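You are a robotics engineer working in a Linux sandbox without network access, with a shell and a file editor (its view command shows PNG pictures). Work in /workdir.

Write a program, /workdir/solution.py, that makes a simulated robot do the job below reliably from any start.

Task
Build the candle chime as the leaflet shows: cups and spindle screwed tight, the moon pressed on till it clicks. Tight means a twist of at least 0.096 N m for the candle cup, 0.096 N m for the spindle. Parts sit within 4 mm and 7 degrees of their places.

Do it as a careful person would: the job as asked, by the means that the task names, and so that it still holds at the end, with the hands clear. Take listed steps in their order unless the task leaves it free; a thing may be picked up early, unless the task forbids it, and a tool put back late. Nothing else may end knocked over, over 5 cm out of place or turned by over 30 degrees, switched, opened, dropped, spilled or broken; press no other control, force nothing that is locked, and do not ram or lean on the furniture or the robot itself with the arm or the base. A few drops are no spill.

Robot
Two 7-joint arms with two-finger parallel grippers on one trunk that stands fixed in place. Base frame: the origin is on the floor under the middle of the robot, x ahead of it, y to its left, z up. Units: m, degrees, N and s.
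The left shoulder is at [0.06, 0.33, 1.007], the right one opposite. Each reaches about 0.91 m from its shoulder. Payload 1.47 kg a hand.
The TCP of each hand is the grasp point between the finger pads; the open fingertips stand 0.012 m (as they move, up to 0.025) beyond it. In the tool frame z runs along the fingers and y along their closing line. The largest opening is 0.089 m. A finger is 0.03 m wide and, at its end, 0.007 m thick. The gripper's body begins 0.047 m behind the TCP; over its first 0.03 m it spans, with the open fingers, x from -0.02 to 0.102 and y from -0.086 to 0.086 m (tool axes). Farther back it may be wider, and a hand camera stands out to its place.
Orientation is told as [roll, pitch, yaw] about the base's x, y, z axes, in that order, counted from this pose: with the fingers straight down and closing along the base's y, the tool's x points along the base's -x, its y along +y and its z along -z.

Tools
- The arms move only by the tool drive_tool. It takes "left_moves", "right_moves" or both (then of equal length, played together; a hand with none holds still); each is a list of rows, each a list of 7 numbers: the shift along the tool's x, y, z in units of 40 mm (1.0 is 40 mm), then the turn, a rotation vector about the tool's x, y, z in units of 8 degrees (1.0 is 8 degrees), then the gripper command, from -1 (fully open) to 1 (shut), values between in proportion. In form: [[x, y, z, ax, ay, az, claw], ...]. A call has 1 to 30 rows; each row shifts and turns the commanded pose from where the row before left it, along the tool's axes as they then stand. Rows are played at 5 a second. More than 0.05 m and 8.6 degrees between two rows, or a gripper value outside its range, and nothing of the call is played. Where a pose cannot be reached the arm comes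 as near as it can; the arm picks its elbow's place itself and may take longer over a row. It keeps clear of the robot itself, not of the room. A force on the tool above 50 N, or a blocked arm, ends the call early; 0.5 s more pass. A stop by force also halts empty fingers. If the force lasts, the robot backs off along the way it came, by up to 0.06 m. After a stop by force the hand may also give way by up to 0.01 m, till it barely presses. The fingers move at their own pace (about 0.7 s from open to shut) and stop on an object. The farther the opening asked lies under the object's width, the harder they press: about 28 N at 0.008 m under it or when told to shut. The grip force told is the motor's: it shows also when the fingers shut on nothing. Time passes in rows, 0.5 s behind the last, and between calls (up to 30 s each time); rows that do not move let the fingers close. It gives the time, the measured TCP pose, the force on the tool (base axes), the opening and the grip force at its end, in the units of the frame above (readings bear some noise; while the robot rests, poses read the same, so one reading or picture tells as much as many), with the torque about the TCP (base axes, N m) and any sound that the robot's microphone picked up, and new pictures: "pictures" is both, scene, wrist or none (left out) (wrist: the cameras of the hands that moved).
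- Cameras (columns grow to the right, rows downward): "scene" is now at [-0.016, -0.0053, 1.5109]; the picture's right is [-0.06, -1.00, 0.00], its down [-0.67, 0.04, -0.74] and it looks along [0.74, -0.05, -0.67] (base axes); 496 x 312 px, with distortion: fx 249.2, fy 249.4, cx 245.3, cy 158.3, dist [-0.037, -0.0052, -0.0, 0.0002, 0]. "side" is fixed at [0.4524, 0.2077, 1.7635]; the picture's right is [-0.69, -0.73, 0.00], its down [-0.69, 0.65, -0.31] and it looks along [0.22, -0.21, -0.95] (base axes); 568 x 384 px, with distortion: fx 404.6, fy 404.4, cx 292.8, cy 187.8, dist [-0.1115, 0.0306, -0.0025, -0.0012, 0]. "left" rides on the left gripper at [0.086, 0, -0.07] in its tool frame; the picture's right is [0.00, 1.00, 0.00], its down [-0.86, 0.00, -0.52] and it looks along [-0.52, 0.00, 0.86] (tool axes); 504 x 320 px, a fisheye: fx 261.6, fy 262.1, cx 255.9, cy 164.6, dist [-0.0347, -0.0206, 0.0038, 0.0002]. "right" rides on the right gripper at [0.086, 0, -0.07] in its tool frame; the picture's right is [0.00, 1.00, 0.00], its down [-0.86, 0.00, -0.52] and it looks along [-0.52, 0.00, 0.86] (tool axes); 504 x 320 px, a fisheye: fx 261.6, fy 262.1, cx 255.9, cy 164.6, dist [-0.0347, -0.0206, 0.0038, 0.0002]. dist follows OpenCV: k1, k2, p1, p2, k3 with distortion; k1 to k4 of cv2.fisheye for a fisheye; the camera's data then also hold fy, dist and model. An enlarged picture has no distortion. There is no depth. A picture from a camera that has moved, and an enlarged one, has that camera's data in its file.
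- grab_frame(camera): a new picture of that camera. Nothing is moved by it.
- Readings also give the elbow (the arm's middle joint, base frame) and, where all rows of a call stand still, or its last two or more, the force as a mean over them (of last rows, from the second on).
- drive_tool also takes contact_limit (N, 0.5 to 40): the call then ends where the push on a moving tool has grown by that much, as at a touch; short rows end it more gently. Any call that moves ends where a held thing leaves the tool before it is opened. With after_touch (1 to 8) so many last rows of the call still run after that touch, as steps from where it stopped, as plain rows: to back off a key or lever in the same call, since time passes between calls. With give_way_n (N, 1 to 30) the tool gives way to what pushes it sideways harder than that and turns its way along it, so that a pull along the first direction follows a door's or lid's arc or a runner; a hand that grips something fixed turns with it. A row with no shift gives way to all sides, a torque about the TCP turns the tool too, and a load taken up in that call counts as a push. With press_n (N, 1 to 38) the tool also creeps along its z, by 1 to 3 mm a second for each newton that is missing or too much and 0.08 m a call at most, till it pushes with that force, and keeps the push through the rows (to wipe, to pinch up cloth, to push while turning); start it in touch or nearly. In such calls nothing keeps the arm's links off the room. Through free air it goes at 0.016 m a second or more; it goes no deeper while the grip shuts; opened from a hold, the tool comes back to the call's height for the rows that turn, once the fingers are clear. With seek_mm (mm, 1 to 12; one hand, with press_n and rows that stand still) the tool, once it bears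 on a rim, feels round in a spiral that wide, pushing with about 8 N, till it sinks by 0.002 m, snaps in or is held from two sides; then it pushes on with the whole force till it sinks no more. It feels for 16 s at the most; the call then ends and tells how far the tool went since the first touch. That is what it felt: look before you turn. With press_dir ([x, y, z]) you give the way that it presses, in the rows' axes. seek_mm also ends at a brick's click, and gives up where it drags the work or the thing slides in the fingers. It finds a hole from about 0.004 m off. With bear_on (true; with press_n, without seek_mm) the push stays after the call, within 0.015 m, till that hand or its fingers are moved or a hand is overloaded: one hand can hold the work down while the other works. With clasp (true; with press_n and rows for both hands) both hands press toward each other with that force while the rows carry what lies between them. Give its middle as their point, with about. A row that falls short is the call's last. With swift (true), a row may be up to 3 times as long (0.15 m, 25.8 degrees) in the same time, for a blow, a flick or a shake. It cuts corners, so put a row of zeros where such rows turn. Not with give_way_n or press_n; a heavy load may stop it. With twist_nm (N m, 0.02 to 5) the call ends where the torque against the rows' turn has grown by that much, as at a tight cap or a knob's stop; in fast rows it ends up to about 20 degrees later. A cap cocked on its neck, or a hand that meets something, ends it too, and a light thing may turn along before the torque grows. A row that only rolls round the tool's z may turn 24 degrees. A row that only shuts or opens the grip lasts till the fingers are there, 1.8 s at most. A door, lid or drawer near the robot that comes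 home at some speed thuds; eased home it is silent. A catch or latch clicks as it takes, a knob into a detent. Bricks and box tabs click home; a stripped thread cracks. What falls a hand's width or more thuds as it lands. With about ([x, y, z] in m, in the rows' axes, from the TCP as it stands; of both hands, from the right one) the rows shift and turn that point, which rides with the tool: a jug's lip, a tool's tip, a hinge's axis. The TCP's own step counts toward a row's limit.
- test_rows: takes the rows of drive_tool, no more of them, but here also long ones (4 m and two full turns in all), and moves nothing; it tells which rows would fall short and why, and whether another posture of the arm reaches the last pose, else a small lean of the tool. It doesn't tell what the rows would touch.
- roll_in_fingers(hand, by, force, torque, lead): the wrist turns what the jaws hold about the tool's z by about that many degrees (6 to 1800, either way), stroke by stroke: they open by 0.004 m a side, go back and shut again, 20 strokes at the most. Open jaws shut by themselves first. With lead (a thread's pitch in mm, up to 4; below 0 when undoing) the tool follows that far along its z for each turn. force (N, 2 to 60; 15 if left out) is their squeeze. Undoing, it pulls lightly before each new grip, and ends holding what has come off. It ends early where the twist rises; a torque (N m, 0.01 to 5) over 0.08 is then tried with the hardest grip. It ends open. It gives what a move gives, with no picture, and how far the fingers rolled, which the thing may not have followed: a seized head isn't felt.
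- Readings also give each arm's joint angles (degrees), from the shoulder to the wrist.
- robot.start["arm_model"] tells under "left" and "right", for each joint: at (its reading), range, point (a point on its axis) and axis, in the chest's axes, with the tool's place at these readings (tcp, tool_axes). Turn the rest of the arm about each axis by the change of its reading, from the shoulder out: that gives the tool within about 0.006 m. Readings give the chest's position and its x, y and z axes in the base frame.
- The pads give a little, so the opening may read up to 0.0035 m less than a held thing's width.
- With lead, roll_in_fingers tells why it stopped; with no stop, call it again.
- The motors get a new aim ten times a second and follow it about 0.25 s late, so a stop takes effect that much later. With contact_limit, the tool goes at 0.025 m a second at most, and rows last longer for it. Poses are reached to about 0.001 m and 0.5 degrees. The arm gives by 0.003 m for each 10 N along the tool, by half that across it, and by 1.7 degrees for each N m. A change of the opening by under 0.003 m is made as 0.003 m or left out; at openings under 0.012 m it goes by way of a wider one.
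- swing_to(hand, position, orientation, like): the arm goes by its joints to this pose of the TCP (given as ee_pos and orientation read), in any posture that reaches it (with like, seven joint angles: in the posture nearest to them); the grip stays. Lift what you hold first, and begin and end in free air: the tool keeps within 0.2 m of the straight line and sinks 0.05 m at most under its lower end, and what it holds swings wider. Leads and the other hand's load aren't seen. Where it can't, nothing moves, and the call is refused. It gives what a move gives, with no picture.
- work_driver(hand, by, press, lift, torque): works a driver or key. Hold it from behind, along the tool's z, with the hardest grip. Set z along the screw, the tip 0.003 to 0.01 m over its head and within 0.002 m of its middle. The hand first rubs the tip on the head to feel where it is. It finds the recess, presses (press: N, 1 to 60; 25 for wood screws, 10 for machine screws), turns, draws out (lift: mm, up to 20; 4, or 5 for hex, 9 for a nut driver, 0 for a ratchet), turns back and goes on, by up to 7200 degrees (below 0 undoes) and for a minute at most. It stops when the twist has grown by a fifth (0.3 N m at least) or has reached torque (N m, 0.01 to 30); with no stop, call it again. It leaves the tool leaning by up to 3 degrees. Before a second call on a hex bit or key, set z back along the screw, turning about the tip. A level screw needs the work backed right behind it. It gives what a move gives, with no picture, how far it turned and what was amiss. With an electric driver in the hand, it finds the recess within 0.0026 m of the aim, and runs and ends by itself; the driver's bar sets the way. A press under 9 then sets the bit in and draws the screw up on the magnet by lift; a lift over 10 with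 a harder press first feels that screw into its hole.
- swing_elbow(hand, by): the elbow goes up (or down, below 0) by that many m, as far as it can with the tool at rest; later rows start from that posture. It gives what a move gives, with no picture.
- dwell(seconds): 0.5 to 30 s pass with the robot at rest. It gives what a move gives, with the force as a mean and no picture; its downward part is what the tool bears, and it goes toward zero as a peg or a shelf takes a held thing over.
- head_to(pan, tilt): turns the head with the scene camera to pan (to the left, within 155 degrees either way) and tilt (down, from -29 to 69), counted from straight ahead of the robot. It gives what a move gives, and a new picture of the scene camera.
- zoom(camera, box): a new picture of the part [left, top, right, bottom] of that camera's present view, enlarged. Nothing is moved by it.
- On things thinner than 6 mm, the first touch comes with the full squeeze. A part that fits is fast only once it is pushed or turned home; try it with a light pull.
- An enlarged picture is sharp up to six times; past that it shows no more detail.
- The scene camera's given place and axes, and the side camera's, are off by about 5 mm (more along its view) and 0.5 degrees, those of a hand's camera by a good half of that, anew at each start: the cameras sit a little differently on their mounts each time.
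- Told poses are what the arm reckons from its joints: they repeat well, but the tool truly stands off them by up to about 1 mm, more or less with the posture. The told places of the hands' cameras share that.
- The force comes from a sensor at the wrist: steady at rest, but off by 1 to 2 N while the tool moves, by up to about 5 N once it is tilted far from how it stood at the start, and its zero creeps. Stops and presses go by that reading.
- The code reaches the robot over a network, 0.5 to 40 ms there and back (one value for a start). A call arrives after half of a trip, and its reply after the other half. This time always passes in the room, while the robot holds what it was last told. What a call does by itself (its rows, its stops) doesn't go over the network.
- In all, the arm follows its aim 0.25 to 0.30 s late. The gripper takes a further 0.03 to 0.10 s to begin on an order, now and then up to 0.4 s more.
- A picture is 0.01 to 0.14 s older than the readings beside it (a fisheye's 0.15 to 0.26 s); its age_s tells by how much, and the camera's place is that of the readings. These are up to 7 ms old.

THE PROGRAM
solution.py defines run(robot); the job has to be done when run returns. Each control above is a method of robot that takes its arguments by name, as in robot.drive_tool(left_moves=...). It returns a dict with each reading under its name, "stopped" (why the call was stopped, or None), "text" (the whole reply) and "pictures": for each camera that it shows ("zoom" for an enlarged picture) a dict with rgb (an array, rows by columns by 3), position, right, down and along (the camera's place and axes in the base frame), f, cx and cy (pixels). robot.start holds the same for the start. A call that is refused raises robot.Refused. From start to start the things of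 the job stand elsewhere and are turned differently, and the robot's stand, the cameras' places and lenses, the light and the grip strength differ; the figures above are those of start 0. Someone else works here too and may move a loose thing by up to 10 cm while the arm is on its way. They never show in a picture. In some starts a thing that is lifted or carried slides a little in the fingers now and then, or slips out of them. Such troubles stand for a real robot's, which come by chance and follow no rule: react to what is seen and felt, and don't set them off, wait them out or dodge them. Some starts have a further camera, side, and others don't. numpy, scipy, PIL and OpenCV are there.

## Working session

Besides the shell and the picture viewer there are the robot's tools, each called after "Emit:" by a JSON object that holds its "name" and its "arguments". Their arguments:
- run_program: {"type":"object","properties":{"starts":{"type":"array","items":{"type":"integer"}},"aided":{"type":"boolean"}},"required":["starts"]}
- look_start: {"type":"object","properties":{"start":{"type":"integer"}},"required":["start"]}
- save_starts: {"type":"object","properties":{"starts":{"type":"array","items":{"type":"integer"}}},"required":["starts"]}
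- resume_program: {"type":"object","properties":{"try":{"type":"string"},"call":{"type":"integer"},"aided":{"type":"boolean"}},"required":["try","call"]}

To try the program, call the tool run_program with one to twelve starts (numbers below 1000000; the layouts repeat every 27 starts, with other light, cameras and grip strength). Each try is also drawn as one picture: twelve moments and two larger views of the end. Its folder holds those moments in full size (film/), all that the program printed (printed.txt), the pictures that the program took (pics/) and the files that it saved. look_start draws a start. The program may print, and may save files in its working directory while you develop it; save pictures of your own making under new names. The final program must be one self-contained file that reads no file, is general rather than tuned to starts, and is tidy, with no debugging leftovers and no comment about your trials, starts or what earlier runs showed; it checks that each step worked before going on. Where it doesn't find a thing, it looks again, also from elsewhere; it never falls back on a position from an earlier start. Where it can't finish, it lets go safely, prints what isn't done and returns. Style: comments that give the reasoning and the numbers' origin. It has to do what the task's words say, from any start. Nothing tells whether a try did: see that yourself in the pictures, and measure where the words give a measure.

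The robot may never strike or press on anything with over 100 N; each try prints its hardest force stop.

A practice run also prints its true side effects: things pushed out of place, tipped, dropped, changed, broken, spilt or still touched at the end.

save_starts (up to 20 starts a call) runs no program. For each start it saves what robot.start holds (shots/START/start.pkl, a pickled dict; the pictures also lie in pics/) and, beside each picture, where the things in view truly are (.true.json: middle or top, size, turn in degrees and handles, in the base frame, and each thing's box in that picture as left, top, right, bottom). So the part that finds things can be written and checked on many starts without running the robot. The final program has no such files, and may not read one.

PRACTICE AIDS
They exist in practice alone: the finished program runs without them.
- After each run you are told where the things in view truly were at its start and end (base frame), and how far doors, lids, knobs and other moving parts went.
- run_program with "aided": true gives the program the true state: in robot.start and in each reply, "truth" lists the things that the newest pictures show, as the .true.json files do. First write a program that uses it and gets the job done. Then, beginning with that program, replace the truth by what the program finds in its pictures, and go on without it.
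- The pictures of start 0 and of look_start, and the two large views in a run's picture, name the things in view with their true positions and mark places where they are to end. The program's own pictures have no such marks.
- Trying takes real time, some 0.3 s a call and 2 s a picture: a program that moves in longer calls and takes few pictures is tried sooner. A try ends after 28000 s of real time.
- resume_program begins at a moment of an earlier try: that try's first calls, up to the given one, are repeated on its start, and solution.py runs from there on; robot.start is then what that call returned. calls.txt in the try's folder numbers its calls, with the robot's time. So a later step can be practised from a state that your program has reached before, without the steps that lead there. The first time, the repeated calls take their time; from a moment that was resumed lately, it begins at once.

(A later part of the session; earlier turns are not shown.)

View /workdir/runs/031_start62/film/05_751s.png

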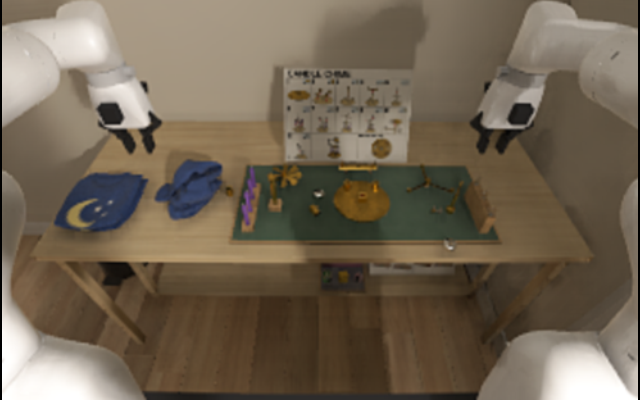

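```bash
cd /workdir; ls; wc -l src/*.py; cat build.sh; cat sub.py; cat show.sh
```

```text
b1.py
b2.py
b2a.txt
b2b.txt
b3.py
build.sh
crop.py
d1.py
d10.py
d2.py
d3.py
d4.py
d5.py
d6.py
d6b.py
d7.py
d8.py
d9.py
dev.py
dimfit.py
e1.py
e2.py
e3.py
ed1.py
ed2.py
ed3.py
ed4.py
ed5.py
ed6.py
el.py
el2.py
el3.py
el4.py
el5.py
eq.py
ex.py
exp.py
exp2.py
exp_drop.py
exp_el.py
final.py
geo.py
k1.py
lib0.py
lib1.py
m180.py
m2.py
models.py
mont.py
o.jpg
o.png
o1.txt
o2.txt
o_37.png
o_38.png
o_54.png
p1.py
p2.py
p3.py
p4.py
p5.py
pics
prog.py
prog_bg.py
q1.py
q2.py
q3.py
q4.py
q5.py
q6.py
r1.py
runs
s1.py
shots
show.sh
showtruth.py
solution.py
src
src_v4
src_v5
src_v6
src_v7
src_v8
start0
sub.py
sv.py
t1.py
t2.py
t3.py
t4.py
t5.py
u1.py
u2.py
u3.py
u4.py
v1.py
v10.py
v2.py
v3.py
v4.pk
v4.py
v5.py
v6.py
v7.py
v8.py
v9.py
   231 src/a_geometry.py
   146 src/b_kit.py
   454 src/c_vision.py
   343 src/d_arm.py
   313 src/e_world.py
   223 src/f_plan.py
   683 src/g_job.py
  2393 total
#!/bin/bash
# build.sh [experiment file]: prog.py = the program + harness; solution.py = that + the experiment, or the program alone
cd /workdir; cat src/[a-z]_*.py dev.py > prog.py
cat src/[a-z]_*.py | grep -v '^ *note(' > final.py
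if [ -n "$1" ]; then cat prog.py "$1" > solution.py; else cp final.py solution.py; fi
def sub(p, *pairs):
    if isinstance(pairs[0], str): pairs=list(zip(pairs[::2], pairs[1::2]))
    s=open(p).read()
    for a,b in pairs:
        assert s.count(a)==1, (p, a, s.count(a))
        s=s.replace(a,b)
    open(p,'w').write(s)
def between(p, a, b, new):
    s=open(p).read(); i=s.index(a); j=s.index(b,i) if b else len(s)
    open(p,'w').write(s[:i]+new+s[j:])
b,c,d,e,f,g=('src/'+n+'.py' for n in ('b_kit','c_vision','d_arm','e_world','f_plan','g_job'))
show () 
{ 
    awk -v a=$2 -v b=$3 '$1+0>=a&&$1+0<=b&&$1!="##"{f=1} $1!="##"&&$1+0>b{f=0} f' runs/$1/log.txt | sed 's/stopped in row.*was asked.*/LIMIT/; s/array(//g; s/np.float64//g; s/ T \[[^]]*\]//' | grep -v " zoom " | cut -c1-${4:-230}
}
```

```bash
cd /workdir; cat src/a_geometry.py src/b_kit.py
```

```text
"""Builds the candle chime of the leaflet with two arms.

The program knows the kit's shapes but no places. It finds every part by
matching its outline to the cameras' pictures, searches a grip that is free
both where the part lies and where it goes, and measures part and seat together
with both hand cameras just before each joint is made. Joints are made under a
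force limit and checked afterwards.

Lengths are in m (shapes in mm), angles in degrees unless said otherwise. Poses
are 4 x 4 matrices in the robot's base frame; most functions take stacks of them.
"""
import itertools
from dataclasses import dataclass
from functools import cached_property, partial

import cv2
import numpy as np
from scipy.sparse.csgraph import dijkstra
from scipy.spatial import KDTree
from scipy.spatial.transform import Rotation

MM = 0.001
DEG = np.pi / 180
UP = np.array([0.0, 0.0, 1.0])
FORBIDDEN = 10      # a cost from here up marks what must not be done
RANDOM = np.random.default_rng(0)


class Trouble(Exception):
    """A step did not work; the message says what was seen or felt."""


# ------------------------------------------------------------------ geometry

def pose(position=(0, 0, 0), rotation=np.eye(3)):
    position = np.asarray(position, float)
    T = np.zeros(np.broadcast_shapes(position.shape[:-1], rotation.shape[:-2]) + (4, 4))
    T[..., :3, :3], T[..., :3, 3], T[..., 3, 3] = rotation, position, 1
    return T


def vector(x=0, y=0, z=0):
    return np.stack(np.broadcast_arrays(x, y, z), -1).astype(float)


def spin(rotvec):
    """Rotation matrices of rotation vectors (radians)."""
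    return Rotation.from_rotvec(rotvec.reshape(-1, 3)).as_matrix().reshape(rotvec.shape + (3,))


def turn(x=0, y=0, z=0):
    """The pose that turns about the fixed x, y and z axes, in that order."""
    return pose(rotation=spin(vector(z=z) * DEG) @ spin(vector(y=y) * DEG) @ spin(vector(x=x) * DEG))


def move(x=0, y=0, z=0):
    return pose(vector(x, y, z))


def shift(x):
    """The pose of a correction: a translation and a rotation vector."""
    return pose(x[..., :3], spin(x[..., 3:]))


def inverse(T):
    R = np.swapaxes(T[..., :3, :3], -1, -2)
    return pose(-(R @ T[..., :3, 3:])[..., 0], R)


def apply(T, points):
    return points @ np.swapaxes(T[..., :3, :3], -1, -2) + T[..., None, :3, 3]


def dot(a, b):
    return (a * b).sum(-1)


def length(v):
    return np.sqrt(dot(v, v))


def unit(v):
    return v / (length(v)[..., None] + 1e-12)


def angle(a, b):
    return np.arccos(np.clip(dot(unit(a), unit(b)), -1, 1)) / DEG


def angle_about(axis, a, b):
    """The signed angle from a to b, both at right angles to the axis."""
    return np.arctan2(dot(np.cross(a, b), axis), dot(a, b)) / DEG


def bearing(v):
    return np.arctan2(v[..., 1], v[..., 0]) / DEG


def wrap(degrees, period=360):
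    return (degrees + period / 2) % period - period / 2


def rotvec(T):
    return Rotation.from_matrix(T[..., :3, :3]).as_rotvec()


def apart(A, B):
    """Distance and angle between poses."""
    cosine = ((A[..., :3, :3] * B[..., :3, :3]).sum((-1, -2)) - 1) / 2
    return length(A[..., :3, 3] - B[..., :3, 3]), np.arccos(np.clip(cosine, -1, 1)) / DEG


def line(A, B, step, degrees=8.0):
    """Evenly spaced poses from just after A to B."""
    distance, twist = apart(A, B)
    count = max(1, int(np.ceil(max(distance / step, twist / degrees) - 1e-6)))
    t = np.arange(1, count + 1)[:, None] / count
    return pose(A[:3, 3] + t * (B[:3, 3] - A[:3, 3]), A[:3, :3] @ spin(t * rotvec(inverse(A) @ B)))


def thinned(points, cell):
    """One of the points in each cube; the cubes' size may differ from point to point."""
    cell = np.broadcast_to(cell, len(points))
    index = np.floor(points / cell[:, None]).astype(np.int64) @ [1, 1 << 14, 1 << 28]
    return points[np.unique(index + ((cell * 1e4).astype(np.int64) << 44), return_index=True)[1]]


def grid(*axes):
    return np.stack(np.meshgrid(*axes, indexing="ij"), -1).reshape(-1, len(axes))


def around(middle, half):
    """The middles of the faces of a box."""
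    return middle + np.vstack([np.eye(3), -np.eye(3)]) * half


def search(cost, low, high, first=1500, batch=250, rounds=8, keep=25, seeds=()):
    """Minimises cost(rows of parameters, bar) in a box by a small evolution strategy.

    The costs here have many valleys and hard walls, so it starts from random
    samples and then varies the best, at step sizes from coarse to fine. A cost
    need not be worked out exactly once it is known to lie above the bar.
    Gives the best parameters and their cost.
    """
    low, high = np.array(low, float), np.array(high, float)
    best = np.vstack([RANDOM.uniform(low, high, (first, len(low))), *seeds])
    costs = cost(best, np.inf)
    for _ in range(rounds):
        order = np.argsort(costs)[:keep]
        best, costs = best[order], costs[order]
        size = 10 ** RANDOM.uniform(-2.3, -0.5, (batch, 1)) * (RANDOM.random((batch, len(low))) < 0.6)
        parents = best[(RANDOM.random(batch) ** 2 * len(best)).astype(int)]
        trial = np.clip(parents + size * (high - low) * RANDOM.normal(size=size.shape), low, high)
        best, costs = np.vstack([best, trial]), np.r_[costs, cost(trial, costs[-1])]
    return best[costs.argmin()], costs.min()


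# -------------------------------------------------------------------- shapes
# A solid is a "loft": a stack of closed rings with equally many corners, in mm.

def lathe(profile, at=(0, 0), sides=36):
    """A round solid from its (radius, height) profile."""
    a = np.arange(sides) * 2 * np.pi / sides
    return np.array([vector(at[0] + r * np.cos(a), at[1] + r * np.sin(a), z) for r, z in profile])


def prism(profile, at=(0, 0)):
    """A solid with rectangular rings from its (half length, half width, height) profile."""
    corners = np.array([(1, 1), (-1, 1), (-1, -1), (1, -1)])
    return np.array([vector(*(at + corners * (x, y)).T, z) for x, y, z in profile])


def square(profile):
    return prism([(half, half, z) for half, z in profile])


def box(x, y, bottom, top, at=(0, 0)):
    return prism([(0, 0, bottom), (x, y, bottom), (x, y, top), (0, 0, top)], at)


def plate(outline, thickness, middle):
    """A flat solid in the x-z plane whose whole outline is seen from its middle."""
    x, z = np.transpose(outline)
    return np.array([vector(middle[0] + k * (x - middle[0]), side * thickness / 2, middle[1] + k * (z - middle[1]))
                     for k, side in ((0, -1), (1, -1), (1, 1), (0, 1))])


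def turned(loft, **angles):
    return loft @ turn(**angles)[:3, :3].T


class Mesh:
    """Solids as triangles (for hiding), edges (for outlines) and a skin of points (for clearance)."""

    def __init__(self, *lofts):
        self.lofts = lofts
        triangles, edges, skin = [], [], []
        for loft in lofts:
            rings = loft * MM
            ahead = np.roll(rings, -1, 1)
            a, b, c, d = rings[:-1], ahead[:-1], ahead[1:], rings[1:]
            normal = np.cross(c - a, d - b)
            if dot(normal, a + b + c + d - 4 * rings.mean((0, 1))).sum() < 0:
                normal, b, d = -normal, d, b
            normal = unit(normal)
            triangles += [np.stack(corners, 2).reshape(-1, 3, 3) for corners in ((a, b, c), (a, c, d))]
            edges.append(np.stack([rings[1:-1], ahead[1:-1], normal[:-1], normal[1:]], 2).reshape(-1, 4, 3))
            edges.append(np.stack([rings[:-1], rings[1:], np.roll(normal, 1, 1), normal], 2).reshape(-1, 4, 3))
            for p, q, r, s in np.stack([a, b, c, d], 2).reshape(-1, 4, 3):
                u, v = (np.linspace(0, 1, 2 + int(max(length(e), length(f)) / (1.5 * MM)))[:, None]
                        for e, f in ((q - p, r - s), (s - p, r - q)))
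                skin.append(((1 - v[:, None]) * (p + u * (q - p)) + v[:, None] * (s + u * (r - s))).reshape(-1, 3))
        triangles = np.concatenate(triangles)
        self.triangles = triangles[length(np.cross(*np.diff(triangles, axis=1).swapaxes(0, 1))) > 1e-12]
        self.skin = thinned(np.concatenate(skin), 2 * MM)
        self.middle = (self.skin.min(0) + self.skin.max(0)) / 2
        self.radius = length(self.skin - self.middle).max()

        # Every edge between two differently facing faces is cut into pieces of 1 mm at most.
        start, end, left, right = np.concatenate(edges).swapaxes(0, 1)
        pieces = np.ceil(length(end - start) / MM - 1e-6).astype(int) * (dot(left, right) < 0.9999)
        i = np.repeat(np.arange(len(pieces)), pieces)
        self.along = (end - start)[i] / pieces[i, None]
        self.points = start[i] + self.along * (np.arange(len(i)) - (np.cumsum(pieces) - pieces)[i] + 0.5)[:, None]
        self.left, self.right = left[i], right[i]
        self.sharp = dot(self.left, self.right) < np.cos(30 * DEG)

    def edges_from(self, eye):
        """The pieces that show as lines from the eye: the silhouette and sharp edges in front."""
        left, right = dot(self.left, eye - self.points) > 0, dot(self.right, eye - self.points) > 0
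        return np.flatnonzero((left != right) | (self.sharp & left))


# ------------------------------------------------------------------- the kit
# Sizes are in mm, measured on close pictures of the parts. A part's frame has
# its origin in the middle of its underside and z up, as it sits in the chime.

@dataclass(frozen=True)
class Grip:
    """A stretch of a part, along z, that the pads may close on (mm)."""
    low: float
    high: float
    width: float
    flat: bool = False      # two faces across the part's y; else a round stretch
    at: float = 0           # where a round stretch's axis lies along the part's x

    def points(self, mesh):
        """Where the pads can bear, seen along their closing line."""
        if not self.flat:
            return vector(self.at, 0, np.linspace(self.low, self.high, 40)) * MM
        x, y, z = mesh.skin.T / MM
        return mesh.skin[(abs(y - self.width / 2) < 0.3) & (z >= self.low) & (z <= self.high)] * (1, 0, 1)


@dataclass(eq=False)
class Kind:
    name: str
    colour: str
    mesh: Mesh
    period: float = 0       # it looks the same after this turn about z; 0 if round
    grips: tuple = ()       # a thread is tightened by the first
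    depth: float = 0        # mm from first meeting its seat to sitting home
    short: float = 0        # mm of that which a thread or a catch holds back
    play: tuple = ()        # of the joint: mm sideways, degrees of tilt, degrees of spin
    lies: tuple = ((0, 0),)  # its ways to rest on a table: (spin, tilt) pairs
    holder: Mesh = None     # what it first stands on or in, in the part's frame
    raised: float = 0       # mm that this holder keeps it over the mat
    sunk: float = 0         # mm that it must rise to be out of this holder

    @property
    def spins_freely(self):
        return bool(self.play) and self.play[2] > 5


def base_mesh():
    rounded = [(82 + 2 * np.cos(a), 6 + 2 * np.sin(a)) for a in np.linspace(0, np.pi / 2, 5)]
    studs = [lathe([(2.6, 8), (2.6, 15), (2, 16), (0, 16)], at, 18) for at in STUDS]
    socket = square([(13, 8), (13, 29), (12, 30), (7.85, 30), (6.35, 28.5), (6.35, 8), (0, 8)])
    return Mesh(lathe([(0, 0), (83, 0), (84, 1), *rounded, (0, 8)], sides=120), socket, *studs)


def column_mesh():
    rings = [corner for z in (30, 36, 101.5, 107.5) for corner in ((7.5, z - 2), (8.2, z), (7.5, z + 2))]
    return Mesh(square([(0, 0), (6, 0), (6, 24), (0, 24)]),
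                lathe([(0, 24), (7.5, 24), *rings, (7.5, 113.6), (11, 116.6), (11, 119.6), (0, 119.6)]),
                square([(5, 119.6), (5, 122.7), (4, 124), (0, 124)]),
                lathe([(2.8, 124), (2.8, 133.8), (2.2, 135), (0, 135)], sides=18))


def bar_mesh():
    posts = [lathe([(5, 4.5), (5, 22), (1.9, 22), (1.9, 31.6), (0.6, 34), (0, 34)], (x, 0), 24) for x in (-52, 52)]
    return Mesh(prism([(5.3, 5.3, 0), (62, 10, 0), (62, 10, 4.5), (5.3, 5.3, 4.5), (5.3, 5.3, 0)]), *posts)


def carrier_mesh():
    eye = lathe([(2.2, 0), (6.5, 0), (6.5, 10), (3.3, 10), (2.2, 8.8), (2.2, 0)], (78, 0), 24)
    spokes = [turned(solid, z=a) for a in EYES for solid in (eye, box(32.5, 4, 0, 2, (39.5, 0)))]
    return Mesh(lathe([(2.65, 0), (8, 0), (8, 16), (2.65, 16), (2.65, 0)]), *spokes)


def striker_mesh():
    a, r = np.arange(10) * 36 * DEG, np.tile([15, 7.3], 5)
    return Mesh(lathe([(0, 0), (1.75, 0), (1.75, 63), (6, 63), (6, 66), (1.75, 66), (1.75, 75), (0, 75)], sides=24),
                plate(np.c_[r * np.sin(a), 80.6 + r * np.cos(a)], 2, (0, 80.6)))


def vane_mesh():
    blade = plate([(7, -2.1), (50, -11.1), (54, -7.9), (54, 7.9), (50, 11.1), (7, 2.1)], 1, (30, 0))
    blades = [turned(turned(blade, x=112) + (0, 0, 5.5), z=a) for a in range(0, 360, 45)]
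    return Mesh(lathe([(2.65, 0), (8, 0), (8, 21), (2.65, 21), (2.65, 0)]), *blades)


def moon_mesh():
    # The crescent is a disc less a smaller one; its opening faces 30 degrees over +x.
    back, hollow = (np.exp(1j * DEG * np.linspace(30 + horn, 390 - horn, 25)) for horn in (42, 60))
    back, hollow = 28j + 14 * back, 28j + 4.8 * np.exp(30j * DEG) + 10.15 * hollow
    crescent = np.stack([vector(rim.real, y, rim.imag)
                         for rim, y in ((back, -1.15), (back, 1.15), (hollow, 1.15), (hollow, -1.15))], 1)
    return Mesh(lathe([(0, 12), (2.5, 12), (2.5, 1), (3.4, 0), (7, 0), (7, 12.1), (2, 15), (0, 15)]), crescent)


STUDS = np.array([(1, 1), (1, -1), (-1, 1), (-1, -1)]) * 60 / np.sqrt(2)
EYES = (90, 210, 330)
PEG = Mesh(lathe([(0, -12), (7, -12), (7, 0), (0, 0)]))

BASE = Kind("base", "brass", base_mesh(), period=90)
CUP = Kind("cup", "brass",
           Mesh(lathe([(0, 9), (2.7, 9), (2.7, 1), (3.7, 0), (9.5, 0), (9.5, 9.5), (14.5, 11.5), (14.5, 13),
                       (10.55, 13), (10.55, 31), (7.9, 31), (6.65, 29.6), (6.65, 13), (0, 13)])),
           grips=(Grip(14, 31, 21), Grip(0, 9.5, 19)), depth=8, short=3, play=(0.2, 0.5, 0),
           lies=((0, 0), (0, 102.5), (0, 180)))
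COLUMN = Kind("column", "brass", column_mesh(), period=90,
              grips=(Grip(40, 98, 15),), depth=22, play=(0.2, 0.8, 1.5), lies=((0, 0), (0, 87.6)),
              holder=Mesh(square([(0, -2), (17, -2), (17, 17), (7, 17), (7, 0), (0, 0)])), raised=2, sunk=17)
BAR = Kind("bell bar", "brass", bar_mesh(), period=180,
           grips=(Grip(0, 4.5, 20, flat=True), Grip(5.5, 22, 10, at=52), Grip(5.5, 22, 10, at=-52)),
           depth=15.4, play=(0.3, 0.5, 2), lies=((0, 0), (0, 90), (0, 163)),
           holder=Mesh(*[box(4, 15, -10, 0, (x, 0)) for x in (-40, 40)]), raised=10)
SPINDLE = Kind("spindle", "brass",
               Mesh(lathe([(0, 12), (2.9, 12), (2.9, 1), (3.9, 0), (12, 0), (12, 15), (4.85, 19), (4.85, 72),
                           (2.43, 72), (2.43, 119.6), (0.8, 122), (0, 122)])),
               grips=(Grip(0, 15, 24), Grip(21, 72, 9.7)), depth=10.9, short=6.5,
               play=(0.2, 0.3, 0), lies=((0, 0), (0, 95.2)))
CANDLE = Kind("candle", "wax",
              Mesh(lathe([(0, 0), (6.15, 0), (6.15, 88), (2, 95), (0.5, 95), (0.5, 100), (0, 100)])),
              grips=(Grip(0, 88, 12.3),), depth=18, play=(0.4, 2, 0), lies=((0, 0), (0, 90)), raised=2, sunk=17)
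BELL = Kind("bell", "silver",
            Mesh(lathe([(2.5, 16), (2.5, 15.3), (8, 14.8), (13.4, 12.4), (15, 10.9), (16, 8.9), (16.3, 5.8), (16.3, 0),
                        (17.8, 0), (17.8, 5.85), (17.45, 9.3), (16.25, 11.7), (14.4, 13.6), (8.26, 16.4), (2.5, 16.9),
                        (2.5, 16)])),
            grips=(Grip(0, 9, 35.5),), depth=27.2, play=(0.5, 2, 0), lies=((0, 0), (0, 20), (0, 180)))
CARRIER = Kind("star carrier", "brass", carrier_mesh(), period=120,
               grips=(Grip(2, 16, 16),), depth=50, play=(0.2, 0.8, 10), lies=((0, 0), (0, 180)),
               holder=PEG, raised=12, sunk=16)
STRIKER = Kind("striker", "silver", striker_mesh(), period=180,
               grips=(Grip(70, 96, 2, flat=True), Grip(0, 62, 3.5)), depth=63, play=(0.4, 1.5, 10),
               lies=((0, 86),), raised=4, sunk=63)
VANE = Kind("vane wheel", "brass", vane_mesh(), period=45,
            grips=(Grip(7, 21, 16),), depth=34, play=(0.2, 0.8, 10), lies=((0, 0), (0, 165)),
            holder=PEG, raised=12, sunk=21)
MOON = Kind("moon", "silver", moon_mesh(), period=360,
            grips=(Grip(0, 12, 14), Grip(17, 42, 2.3, flat=True)), depth=9.3, short=1, play=(0.2, 1, 10),
            lies=((15, 95.7), (165, 95.7), (0, 0)))

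# Candles and strikers first stand in rows in wooden stands: kind and place along the stand.
RACK = Kind("candle rack", "wood", Mesh(box(91, 16, 0, 19)), period=180)
BLOCK = Kind("striker block", "wood", Mesh(prism([(0, 0, 0), (72, 12, 0), (72, 12, 66), (71, 11, 67), (0, 0, 67)])),
             period=180)
SLOTS = {BLOCK: (STRIKER, (-60, 0, 60)), RACK: (CANDLE, (-75, -25, 25, 75))}

# How many there are of each; in the order of the search, large before small, since a small part fits into a large one.
COUNTS = {VANE: 1, CARRIER: 1, BAR: 1, COLUMN: 1, SPINDLE: 1, CANDLE: 4, STRIKER: 3, CUP: 4, BELL: 2, MOON: 1}

# The kit lies on a board with a green mat; the tray's origin is in the middle of the mat's top.
MAT_HEIGHT, TRAY_HALF = 9 * MM, np.array([164, 379]) * MM
TRAY = Kind("tray", "mat", Mesh(prism([(164, 379, -9), (164, 379, -1), (158, 373, -1), (158, 373, 0), (156, 371, 0)])))
PLATE = (84 * MM, 8 * MM)   # the base plate's radius and height
```

```bash
cd /workdir; cat src/c_vision.py
```

```text
# -------------------------------------------------------------------- vision

# Steps in colour are taken as a share of the brightness, so that an edge is as strong in the shade as in the light.
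DARK = 25           # added to all levels, or the grain in black would count as edges
SPREAD = {"mat": 0.04, "table": 0.04, "wood": 0.05, "silver": 0.06, "wax": 0.09, "brass": 0.12}     # of each chroma
FAINT_EDGE = 0.04   # the share per pixel at which an edge counts half: four times the grain


class Link:
    """A rigid transform: its nominal value and a correction that pictures can find."""

    def __init__(self, nominal):
        self.nominal, self.correction = nominal, np.zeros(6)

    @property
    def pose(self):
        return self.nominal @ shift(self.correction)

    def accept(self):
        """Takes the corrected value as the nominal one."""
        self.nominal, self.correction = self.pose, np.zeros(6)


def leeway(mm=0, degrees=0):
    """How uncertain a link is along and about its three axes."""
    return np.r_[np.broadcast_to(mm, 3) * MM, np.broadcast_to(degrees, 3) * DEG]


class Chain:
    """Something placed by links in series, which it may share with other things."""

    def pose_with(self, changes):
        T = np.eye(4)
        for link in self.links:
            T = T @ link.nominal @ shift(link.correction + changes.get(link, 0))
        return T

    @property
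    def pose(self):
        return self.pose_with({})

    def twists(self, link):
        """How the link's six corrections move the world: columns of (velocity at the origin, rotation)."""
        T = np.eye(4)
        for each in self.links[:self.links.index(link)]:
            T = T @ each.pose
        R, pivot = (T @ link.nominal)[:3, :3], (T @ link.pose)[:3, 3]
        return np.block([[R, np.cross(pivot, R.T).T], [np.zeros((3, 3)), R]])


class Thing(Chain):
    def __init__(self, kind, links, mesh=None):
        self.kind, self.links, self.mesh = kind, links, mesh or kind.mesh
        self.sunk = 0           # mm that it must rise along its axis to be out of what it stands in or on

    @property
    def middle(self):
        return apply(self.pose, self.mesh.middle[None])[0]

    @property
    def skin(self):
        return apply(self.pose, self.mesh.skin)

    @property
    def triangles(self):
        return apply(self.pose, self.mesh.triangles)


def camera_pose(picture):
    axes = np.c_[picture["right"], picture["down"], picture["along"]]
    return pose(picture["position"], Rotation.from_matrix(axes).as_matrix())


def sample(image, pixels):
    """The image's values at the pixels; zero outside it."""
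    # OpenCV takes a table of pixels with under 32767 rows and columns.
    count = pixels.size // 2
    table = np.resize(pixels.astype(np.float32), (count // 256 + 1, 256, 2))
    values = cv2.remap(image, table, None, cv2.INTER_LINEAR).reshape((-1,) + image.shape[2:])
    return values[:count].reshape(pixels.shape[:-1] + image.shape[2:])


class View(Chain):
    """An enlarged (so undistorted) picture. Its links: where the hand or head stood, then those of the camera."""

    def __init__(self, picture, links, screens, palette):
        self.links, self.palette = links, palette
        self.rgb, self.f, self.centre = picture["rgb"], picture["f"], np.array([picture["cx"], picture["cy"]])
        self.image = cv2.GaussianBlur(self.rgb.astype(np.float32) + DARK, (0, 0), 1.0)
        self.free, self.fields = np.ones(self.rgb.shape[:2], np.float32), {}
        self.update()
        self.screens = screens[length(screens.mean(1) - self.eye) > 0.04]   # the hands, but not this camera's housing

    def update(self):
        T = self.pose
        self.eye, self.axes = T[:3, 3], T[:3, :3]

    def pixels(self, points):
        q = (points - self.eye) @ self.axes
        return q[..., :2] / np.maximum(q[..., 2:], MM) * self.f + self.centre

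    def rays(self, pixels):
        return np.c_[(pixels - self.centre) / self.f, np.ones(len(pixels))] @ self.axes.T

    def shows(self, pixels, border=3):
        return ((pixels > border) & (pixels < np.array(self.rgb.shape[1::-1]) - 1 - border)).all(-1)

    def hidden(self, points, triangles):
        """Which points lie behind a triangle, by more than the 0.6 mm that a surface hides its own outline."""
        rays, corners = unit(points - self.eye), triangles - self.eye
        normals = np.cross(corners[:, 1] - corners[:, 0], corners[:, 2] - corners[:, 0])
        offsets = dot(normals, corners[:, 0])
        seen, spots = self.pixels(triangles), self.pixels(points)
        use = (offsets < 0) & (seen.max(1) >= spots.min(0)).all(1) & (seen.min(1) <= spots.max(0)).all(1)
        corners, normals, offsets = corners[use], normals[use], offsets[use]
        within = np.ones((len(rays), len(corners)), bool)
        for k in range(3):
            within &= rays @ unit(np.cross(corners[:, k], corners[:, k - 1])).T > -1e-7
        i, j = np.nonzero(within)
        slope = np.minimum(dot(rays[i], normals[j]), -1e-15)
        behind = length(points[i] - self.eye) - offsets[j] / slope
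        covered = (behind > 0.6 * MM) & (behind * -slope > 0.05 * MM * length(normals[j]))
        return np.isin(np.arange(len(rays)), i[covered])

    def outline(self, mesh, T, screens, most):
        """Indices of edge pieces that this view should show, evenly spread over the picture."""
        i = mesh.edges_from(apply(inverse(T), self.eye[None])[0])
        points = apply(T, mesh.points[i])
        pixels = self.pixels(points)
        run = np.cumsum(length(self.pixels(points + mesh.along[i] @ T[:3, :3].T) - pixels) * self.shows(pixels))
        if len(run) == 0 or run[-1] < 10:
            return i[:0]
        k = np.unique(np.searchsorted(run, np.arange(1, run[-1], max(2, run[-1] / most))))
        return i[k] if screens is None else i[k[~self.hidden(points[k], screens)]]

    def screens_of(self, things):
        return np.concatenate([self.screens, *(thing.triangles for thing in things)])

    @cached_property
    def chroma(self):
        """Log of red over green and of green over blue: the same in light and shade, and shifted as one by a cast."""
        return -np.diff(np.log(self.image), axis=2)

    @cached_property
    def paint(self):
        """For each colour of the palette, and for "other", how likely each pixel is of it."""
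        fits = {name: np.exp(-0.5 * (length(self.chroma - colour) / SPREAD[name]) ** 2)
                for name, colour in self.palette.items()}
        fits["other"] = np.full(self.free.shape, 0.01)      # it wins from three spreads off every known colour
        return {name: (fit / sum(fits.values())).astype(np.float32) for name, fit in fits.items()}

    def painted(self, colour, points):
        """How likely the picture shows the colour at the points; where it shows them not, an even guess."""
        pixels = self.pixels(points)
        return 0.4 + sample(self.free, pixels) * (sample(self.paint[colour], pixels) - 0.4)

    @cached_property
    def edges(self):
        """The picture's edges as thin lines, with their direction as a doubled angle."""
        dx, dy = (cv2.Sobel(self.image, cv2.CV_32F, *d, scale=1 / 8) / self.image for d in ((1, 0), (0, 1)))
        doubled = ((dx + 1j * dy) ** 2).sum(2)
        strength, across = np.abs(doubled), np.exp(0.5j * np.angle(doubled))
        here, step = np.indices(strength.shape)[::-1].transpose(1, 2, 0), np.dstack([across.real, across.imag])
        ridge = (strength >= sample(strength, here + step)) & (strength > sample(strength, here - step))
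        return np.dstack([doubled.real, doubled.imag]) * (ridge / (strength + FAINT_EDGE ** 2))[..., None]

    def field(self, blur):
        """The unexplained edges, spread by the blur, and where the picture is still unexplained."""
        if blur not in self.fields:
            spread = cv2.GaussianBlur(self.edges * self.free[..., None], (0, 0), blur) * blur * 2.5
            self.fields[blur] = np.dstack([spread, self.free]).astype(np.float32)
        return self.fields[blur]

    def explain(self, triangles):
        """Blanks these triangles, and 3 pixels round them for the blur of their edges."""
        covered = np.zeros(self.free.shape, np.uint8)
        for corners in self.pixels(triangles[((triangles - self.eye) @ self.axes[:, 2] > 0.01).all(1)]):
            cv2.fillConvexPoly(covered, np.rint(corners).astype(np.int32), 1)
        self.free, self.fields = self.free * (1 - cv2.dilate(covered, np.ones((7, 7), np.uint8))), {}

    def agreement(self, mesh, pieces, T, blur):
        """Per piece, how well the picture has an edge there that runs its way.

        That is 1 at best and about 0 on clutter; a piece that is out of sight counts a little over clutter.
        """
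        pixels = self.pixels(apply(T, mesh.points[pieces]))
        x, y = np.moveaxis(unit(self.pixels(apply(T, mesh.points[pieces] + mesh.along[pieces])) - pixels), -1, 0)
        found = sample(self.field(blur), pixels)
        return np.clip((y * y - x * x) * found[..., 0] - 2 * x * y * found[..., 1], -0.3, 1) + 0.1 * (1 - found[..., 2])

    def edges_across(self, pixels, normals, reach):
        """Along each normal: the places of the steps in colour, and their strengths from 0 to 1."""
        k = np.arange(-reach - 2, reach + 3)
        path, along = pixels[:, None] + normals[:, None] * k[:, None], normals[:, None] @ [[0, -1], [1, 0]]
        colour = sum(sample(self.image, path + side * along) for side in (-2, 0, 2)) / 3
        # A step and its two neighbours are divided by the same brightness, lest the peak slide to the dark side.
        change, level = (colour[:, 2:] - colour[:, :-2]) / 2, np.maximum(colour[:, 2:-2], DARK)
        before, at, after = (length(step / level) for step in (change[:, :-2], change[:, 1:-1], change[:, 2:]))
        peak = (at > before) & (at >= after) & self.shows(path[:, 2:-2], 4)
        places = k[2:-2] + peak * (before - after) / np.minimum(2 * (before - 2 * at + after), -1e-9)
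        return places, peak * at ** 2 / (at ** 2 + FAINT_EDGE ** 2)


class Camera(Chain):
    def __init__(self, robot, name, stand):
        self.robot, self.name, self.lens = robot, name, robot.start["pictures"][name]
        # The error of the mount comes first, so that it turns about the TCP.
        self.mount, self.palette = Link(np.eye(4)), {}
        self.links = [self.mount, Link(inverse(stand) @ camera_pose(self.lens))]

    def shoot(self, stand, points, screens):
        """An enlarged picture that takes in the points. The lens's distortion is small enough for a margin to cover."""
        q = apply(inverse(stand.pose @ self.pose), points)
        off_axis = np.minimum(angle(q, UP), 80) * DEG
        radius = self.lens["f"] * (off_axis if self.lens.get("model") == "fisheye" else np.tan(off_axis))
        pixels = unit(q[:, :2]) * radius[:, None] + (self.lens["cx"], self.lens["cy"])
        size = np.array(self.lens["rgb"].shape[1::-1])
        # A box under a sixth of the picture shows no more detail.
        half = np.clip(np.ptp(pixels, axis=0) / 2 + 5, size / 12, size / 2)
        middle = np.clip((pixels.min(0) + pixels.max(0)) / 2, half, size - half)
        reply = self.robot.zoom(camera=self.name, box=np.rint(np.r_[middle - half, middle + half]).astype(int).tolist())
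        return View(reply["pictures"]["zoom"], [stand, *self.links], screens, self.palette)


def scan(thing, views, ranges, around=()):
    """Searches the links, within their ranges, for where the thing's outline meets the most edges.

    Gives the blur used, in pixels: the result is good to about that.
    """
    links, span = list(ranges), np.concatenate(list(ranges.values()))
    outlines = [(view, view.outline(thing.mesh, thing.pose, view.screens_of([thing, *around]), 150)) for view in views]
    outlines = [(view, pieces) for view, pieces in outlines if len(pieces)]
    if not outlines:
        return 1
    # About eight blurs to the range, so that the first random samples can't all miss the peak.
    reach = max(span.reshape(-1, 6)[:, :3].max(), span.reshape(-1, 6)[:, 3:].max() * thing.mesh.radius)
    blurs = [int(np.clip(reach * view.f / length(thing.middle - view.eye) / 8, 2, 8)) for view, _ in outlines]

    def cost(rows, _):
        T = thing.pose_with(dict(zip(links, np.split(rows * span, len(links), axis=1))))
        scores = [view.agreement(thing.mesh, pieces, T, blur) for (view, pieces), blur in zip(outlines, blurs)]
        return 0.02 * dot(rows, rows * (span > 0)) - np.hstack(scores).mean(1)

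    best, _ = search(cost, -np.ones(len(span)), np.ones(len(span)), seeds=[np.zeros(len(span))])
    for link, change in zip(links, np.split(best * span, len(links))):
        link.correction = link.correction + change
    return max(blurs)


def scan_spin(thing, views, span, around=()):
    """Turns the thing about its own z to where it fits best, and gives that turn. Each step needs its own outline."""
    link, step = thing.links[-1], min(5, 3 * MM / length(thing.mesh.skin[:, :2]).max() / DEG)
    start, spins, scores = link.pose, step * np.arange(-(span // step), span // step + 1), []
    for degrees in spins:
        link.nominal, link.correction = start @ turn(z=degrees), np.zeros(6)
        T, found = thing.pose, []
        for view in views:
            if view.shows(view.pixels(thing.middle), -200):
                pieces = view.outline(thing.mesh, T, view.screens_of([thing, *around]), 400)
                found.append(view.agreement(thing.mesh, pieces, T, 3))
        scores.append(np.concatenate([[0], *found]).mean() - 1e-4 * abs(degrees))
    link.nominal = start @ turn(z=spins[np.argmax(scores)])
    return spins[np.argmax(scores)]


def adjust(things, views, leeways, width=4, around=()):
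    """Corrects the links named in leeways so that the things' outlines lie on the pictures' edges.

    Each outline point is drawn to the edges across it, the nearer the more; the
    width of that pull shrinks from the given one to a pixel, so that shadows and
    reflections close by drop out. A leeway is a standard deviation about the
    link's nominal value. Gives, for each thing, the share of its outline that
    then lies on an edge, and the number of outline points.
    """
    links, sigma = list(leeways), np.concatenate(list(leeways.values()))
    while True:
        rows, places, strengths, owners = [], [], [], []
        for view in views:
            screens = view.screens_of([*things, *around])
            for number, thing in enumerate(things):
                T = thing.pose
                pieces = view.outline(thing.mesh, T, screens, 500)
                if not len(pieces):
                    continue
                points = apply(T, thing.mesh.points[pieces])
                pixels = view.pixels(points)
                along = view.pixels(points + thing.mesh.along[pieces] @ T[:3, :3].T) - pixels
                normals = unit(along) @ [[0, 1], [-1, 0]]
                # Pixels along the normal for each metre that the point moves, then for each twist.
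                pull = np.c_[normals * view.f, -dot(normals, pixels - view.centre)] @ view.axes.T
                pull /= ((points - view.eye) @ view.axes[:, 2])[:, None]
                pull = np.c_[pull, np.cross(points, pull)]
                rows.append(np.hstack([pull @ thing.twists(link) if link in thing.links else
                                       -pull @ view.twists(link) if link in view.links else
                                       0 * pull for link in links]))
                place, strength = view.edges_across(pixels, normals, int(2.5 * width) + 2)
                places.append(place)
                strengths.append(strength)
                owners.append(np.full(len(pieces), number))
        if not rows:
            return [(0, 0)] * len(things)
        J, places, strengths, owners = np.vstack(rows) * sigma, *map(np.concatenate, (places, strengths, owners))
        before = np.concatenate([link.correction for link in links]) / np.where(sigma > 0, sigma, np.inf)
        change = np.zeros(len(sigma))
        for w in np.repeat(np.maximum([width, 0.7 * width, 0.5 * width], 0.8), 3):
            miss = places - (J @ change)[:, None]
            weight = strengths * np.exp(-0.5 * (miss / w) ** 2)
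            weight /= (weight.sum(1, keepdims=True) + 0.15) * (2 * w) ** 2
            change += np.linalg.solve((J.T * weight.sum(1)) @ J + np.eye(len(sigma)),
                                      J.T @ dot(weight, miss) - before - change)
        for link, step in zip(links, np.split(change * sigma, len(links))):
            link.correction = link.correction + step
        for view in views:
            view.update()
        if width <= 1.5:
            met = (strengths * np.exp(-0.5 * ((places - (J @ change)[:, None]) / 1.5) ** 2)).max(1)
            counts = np.bincount(owners, minlength=len(things))
            return list(zip(np.bincount(owners, met, len(things)) / np.maximum(counts, 1), counts))
        width = max(1.5, width / 2)


def locate(thing, views, span, around=()):
    """Finds the thing within a span of its last link, keeps what it found, and gives the share of outline seen."""
    link = thing.links[-1]
    blur = scan(thing, views, {link: span}, around)
    link.accept()
    share, _ = adjust([thing], views, {link: span / 2}, 1.5 * blur, around)[0]
    link.accept()
    return share


def slack(thing, mm):
    """A leeway in which no point of the thing moves by much more than so many mm."""
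    degrees = min(15, mm * MM / thing.mesh.radius / DEG)
    return leeway(mm, (degrees, degrees, degrees * (thing.kind.period > 0)))


def pinpoint(thing, views, around):
    """Locates a part that is known to about 4 mm, whatever its spin: from afar, a square foot hardly shows that."""
    share = locate(thing, views, slack(thing, 4), around)
    if thing.kind.period and abs(scan_spin(thing, views, thing.kind.period / 2, around)) > 0:
        share = locate(thing, views, slack(thing, 4), around)
    return share


def evidence(things, views, around):
    """How much the pictures speak for the things: outline points on edges, less the 42 % that clutter can give."""
    fits = adjust(things, views, {things[0].links[0]: leeway()}, 1.5, around)
    return sum((share - 0.42) * count for share, count in fits)


# ------------------------------------------------------------------- finding

# In pictures from afar a part has a likeness of 0.15 to 0.6, by what hides it; the best false match about 0.1.
LIKELY, SURE = 0.1, 0.3


def rests(kind):
    """The ways that the kind rests on level ground: its pose, and the turn after which that looks the same."""
    if kind.holder:
        yield move(z=kind.raised * MM), kind.period
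    for spun, tilt in kind.lies:
        T = turn(x=tilt) @ turn(z=spun)
        x, y, _ = apply(T, kind.mesh.middle[None])[0] * (tilt > 0)
        yield move(-x, -y, -apply(T, kind.mesh.skin)[:, 2].min()) @ T, 360 if tilt % 180 else kind.period


def likeness(kind, T, views, blur=MM, around=None):
    """For a stack of nearby poses: the share of outline within a blur of edges, times that of skin in the right colour.

    Given the things around, only what they and the thing itself leave in sight counts; else it is a quick guess.
    """
    mesh, middle, edges, colours = kind.mesh, T[len(T) // 2], [], []
    for view in views:
        skin, screens = mesh.skin[::len(mesh.skin) // (30 if around is None else 200) + 1], None
        if around is not None:
            screens = np.concatenate([view.screens_of(around), apply(middle, mesh.triangles)])
            skin = skin[~view.hidden(apply(middle, skin), screens)]
        pieces = view.outline(mesh, middle, screens, 40 if around is None else 200)
        if len(pieces) and len(skin):
            pixels = int(np.clip(np.rint(blur * view.f / length(middle[:3, 3] - view.eye)), 1, 12))
            edges.append(view.agreement(mesh, pieces, T, pixels).mean(1))
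            colours.append(view.painted(kind.colour, apply(T, skin)).mean(1))
    # What few views show is less sure.
    return np.sum(edges, 0) * np.sum(colours, 0) / (len(edges) + 0.3) ** 2 + np.zeros(len(T))


def tinted(kind, views, points, most):
    """Marks the points, so many at most, that the views show best in the kind's colour and still unexplained."""
    pixels = [view.pixels(points) for view in views]
    tints = [cv2.GaussianBlur(view.paint[kind.colour] * view.free, (0, 0), 5) for view in views]
    tint = sum(map(sample, tints, pixels)) / (sum(sample(view.free, p) for view, p in zip(views, pixels)) + 0.5)
    return tint >= max(0.12, np.sort(tint)[-most:].min(initial=1))


def stride(kind):
    """The step between the turns that are tried: it moves the part's ends by 6 mm, twice the blur of a guess."""
    return min(20, 6 * MM / kind.mesh.radius / DEG)


def matches(kind, ways, views, spots, around):
    """The few best fits of the kind, resting in one of the ways on one of the spots, to what is still unexplained."""
    found = []
    for rest, period in ways:
        # Only where the views show its colour round its middle is it worth trying each turn.
        some = spots[tinted(kind, views, spots + apply(rest, kind.mesh.middle[None] * UP) * UP, 1500)]
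        # Within a tile the outline is much the same from spot to spot.
        tiles, yaws = np.floor(some[:, :2] / 0.08) @ (1, 100), np.arange(0, max(period, 1), stride(kind))
        for tile in np.unique(tiles):
            poses = pose(some[tiles == tile]) @ turn(z=yaws[:, None]) @ rest
            watching = [view for view in views if view.shows(view.pixels(poses[0, 0, :3, 3]), -50)]
            scores = np.array([likeness(kind, T, watching, 3 * MM) for T in poses])
            # Every turn that beats its neighbours stays in: by this quick guess, the part's mirror image may be ahead.
            peaks = scores.max(1)
            for k in np.flatnonzero((peaks >= np.roll(peaks, 1)) & (peaks >= np.roll(peaks, -1))):
                found.append((peaks[k], poses[k, scores[k].argmax()]))
    for _, T in sorted(found, key=lambda each: -each[0])[:5 + len(ways) // 2]:
        thing = Thing(kind, [Link(T)])
        locate(thing, views, slack(thing, 4), around)
        yield thing


def tumbled(kind, views, spots, around):
    """Fits of the kind at any tilt and up to 80 mm high: a fallen part may lean on another thing or lie on it."""
    spots = (spots[:, None] + np.outer(np.arange(0.004, 0.08, 0.004), UP)).reshape(-1, 3)
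    ways = [(turn(x=tilt) @ turn(z=spun) @ pose(-kind.mesh.middle), 360)
            for tilt in np.arange(10, 175, max(10, stride(kind))) for spun in range(0, max(kind.period, 1), 90)]
    return matches(kind, ways, views, spots[tinted(kind, views, spots, 400)], around)


def plausible(thing):
    """A match counts less upside down: that is rare, and it hides the part's features, so it fits too easily."""
    return 0.8 if thing.pose[2, 2] < -0.8 else 1


def seek(kind, views, spots, around, refuted=(), fallen=False):
    """The likeliest thing of this kind on the spots that is still unexplained; None if none is likely.

    A match counts less where a closer look has refuted one before. Once one is sure, no other rest is tried.
    """
    searches = [(matches, [way]) for way in rests(kind)] + [(tumbled,)] * fallen
    best, most = None, LIKELY
    for method, *ways in searches:
        for thing in method(kind, *ways, views, spots, around):
            score = likeness(kind, thing.pose[None], views, around=around)[0] * plausible(thing)
            score *= 0.7 ** sum(other.kind is kind and length(other.middle - thing.middle) < 0.01 for other in refuted)
            if score > most:
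                best, most = thing, score
        note(None, quiet=not DEBUG_SEEK, *('seek', kind.name, method.__name__, round(most, 2), best and best.middle / MM, best and best.pose[:3, 2]))
        if most > SURE:
            break
    return best
```

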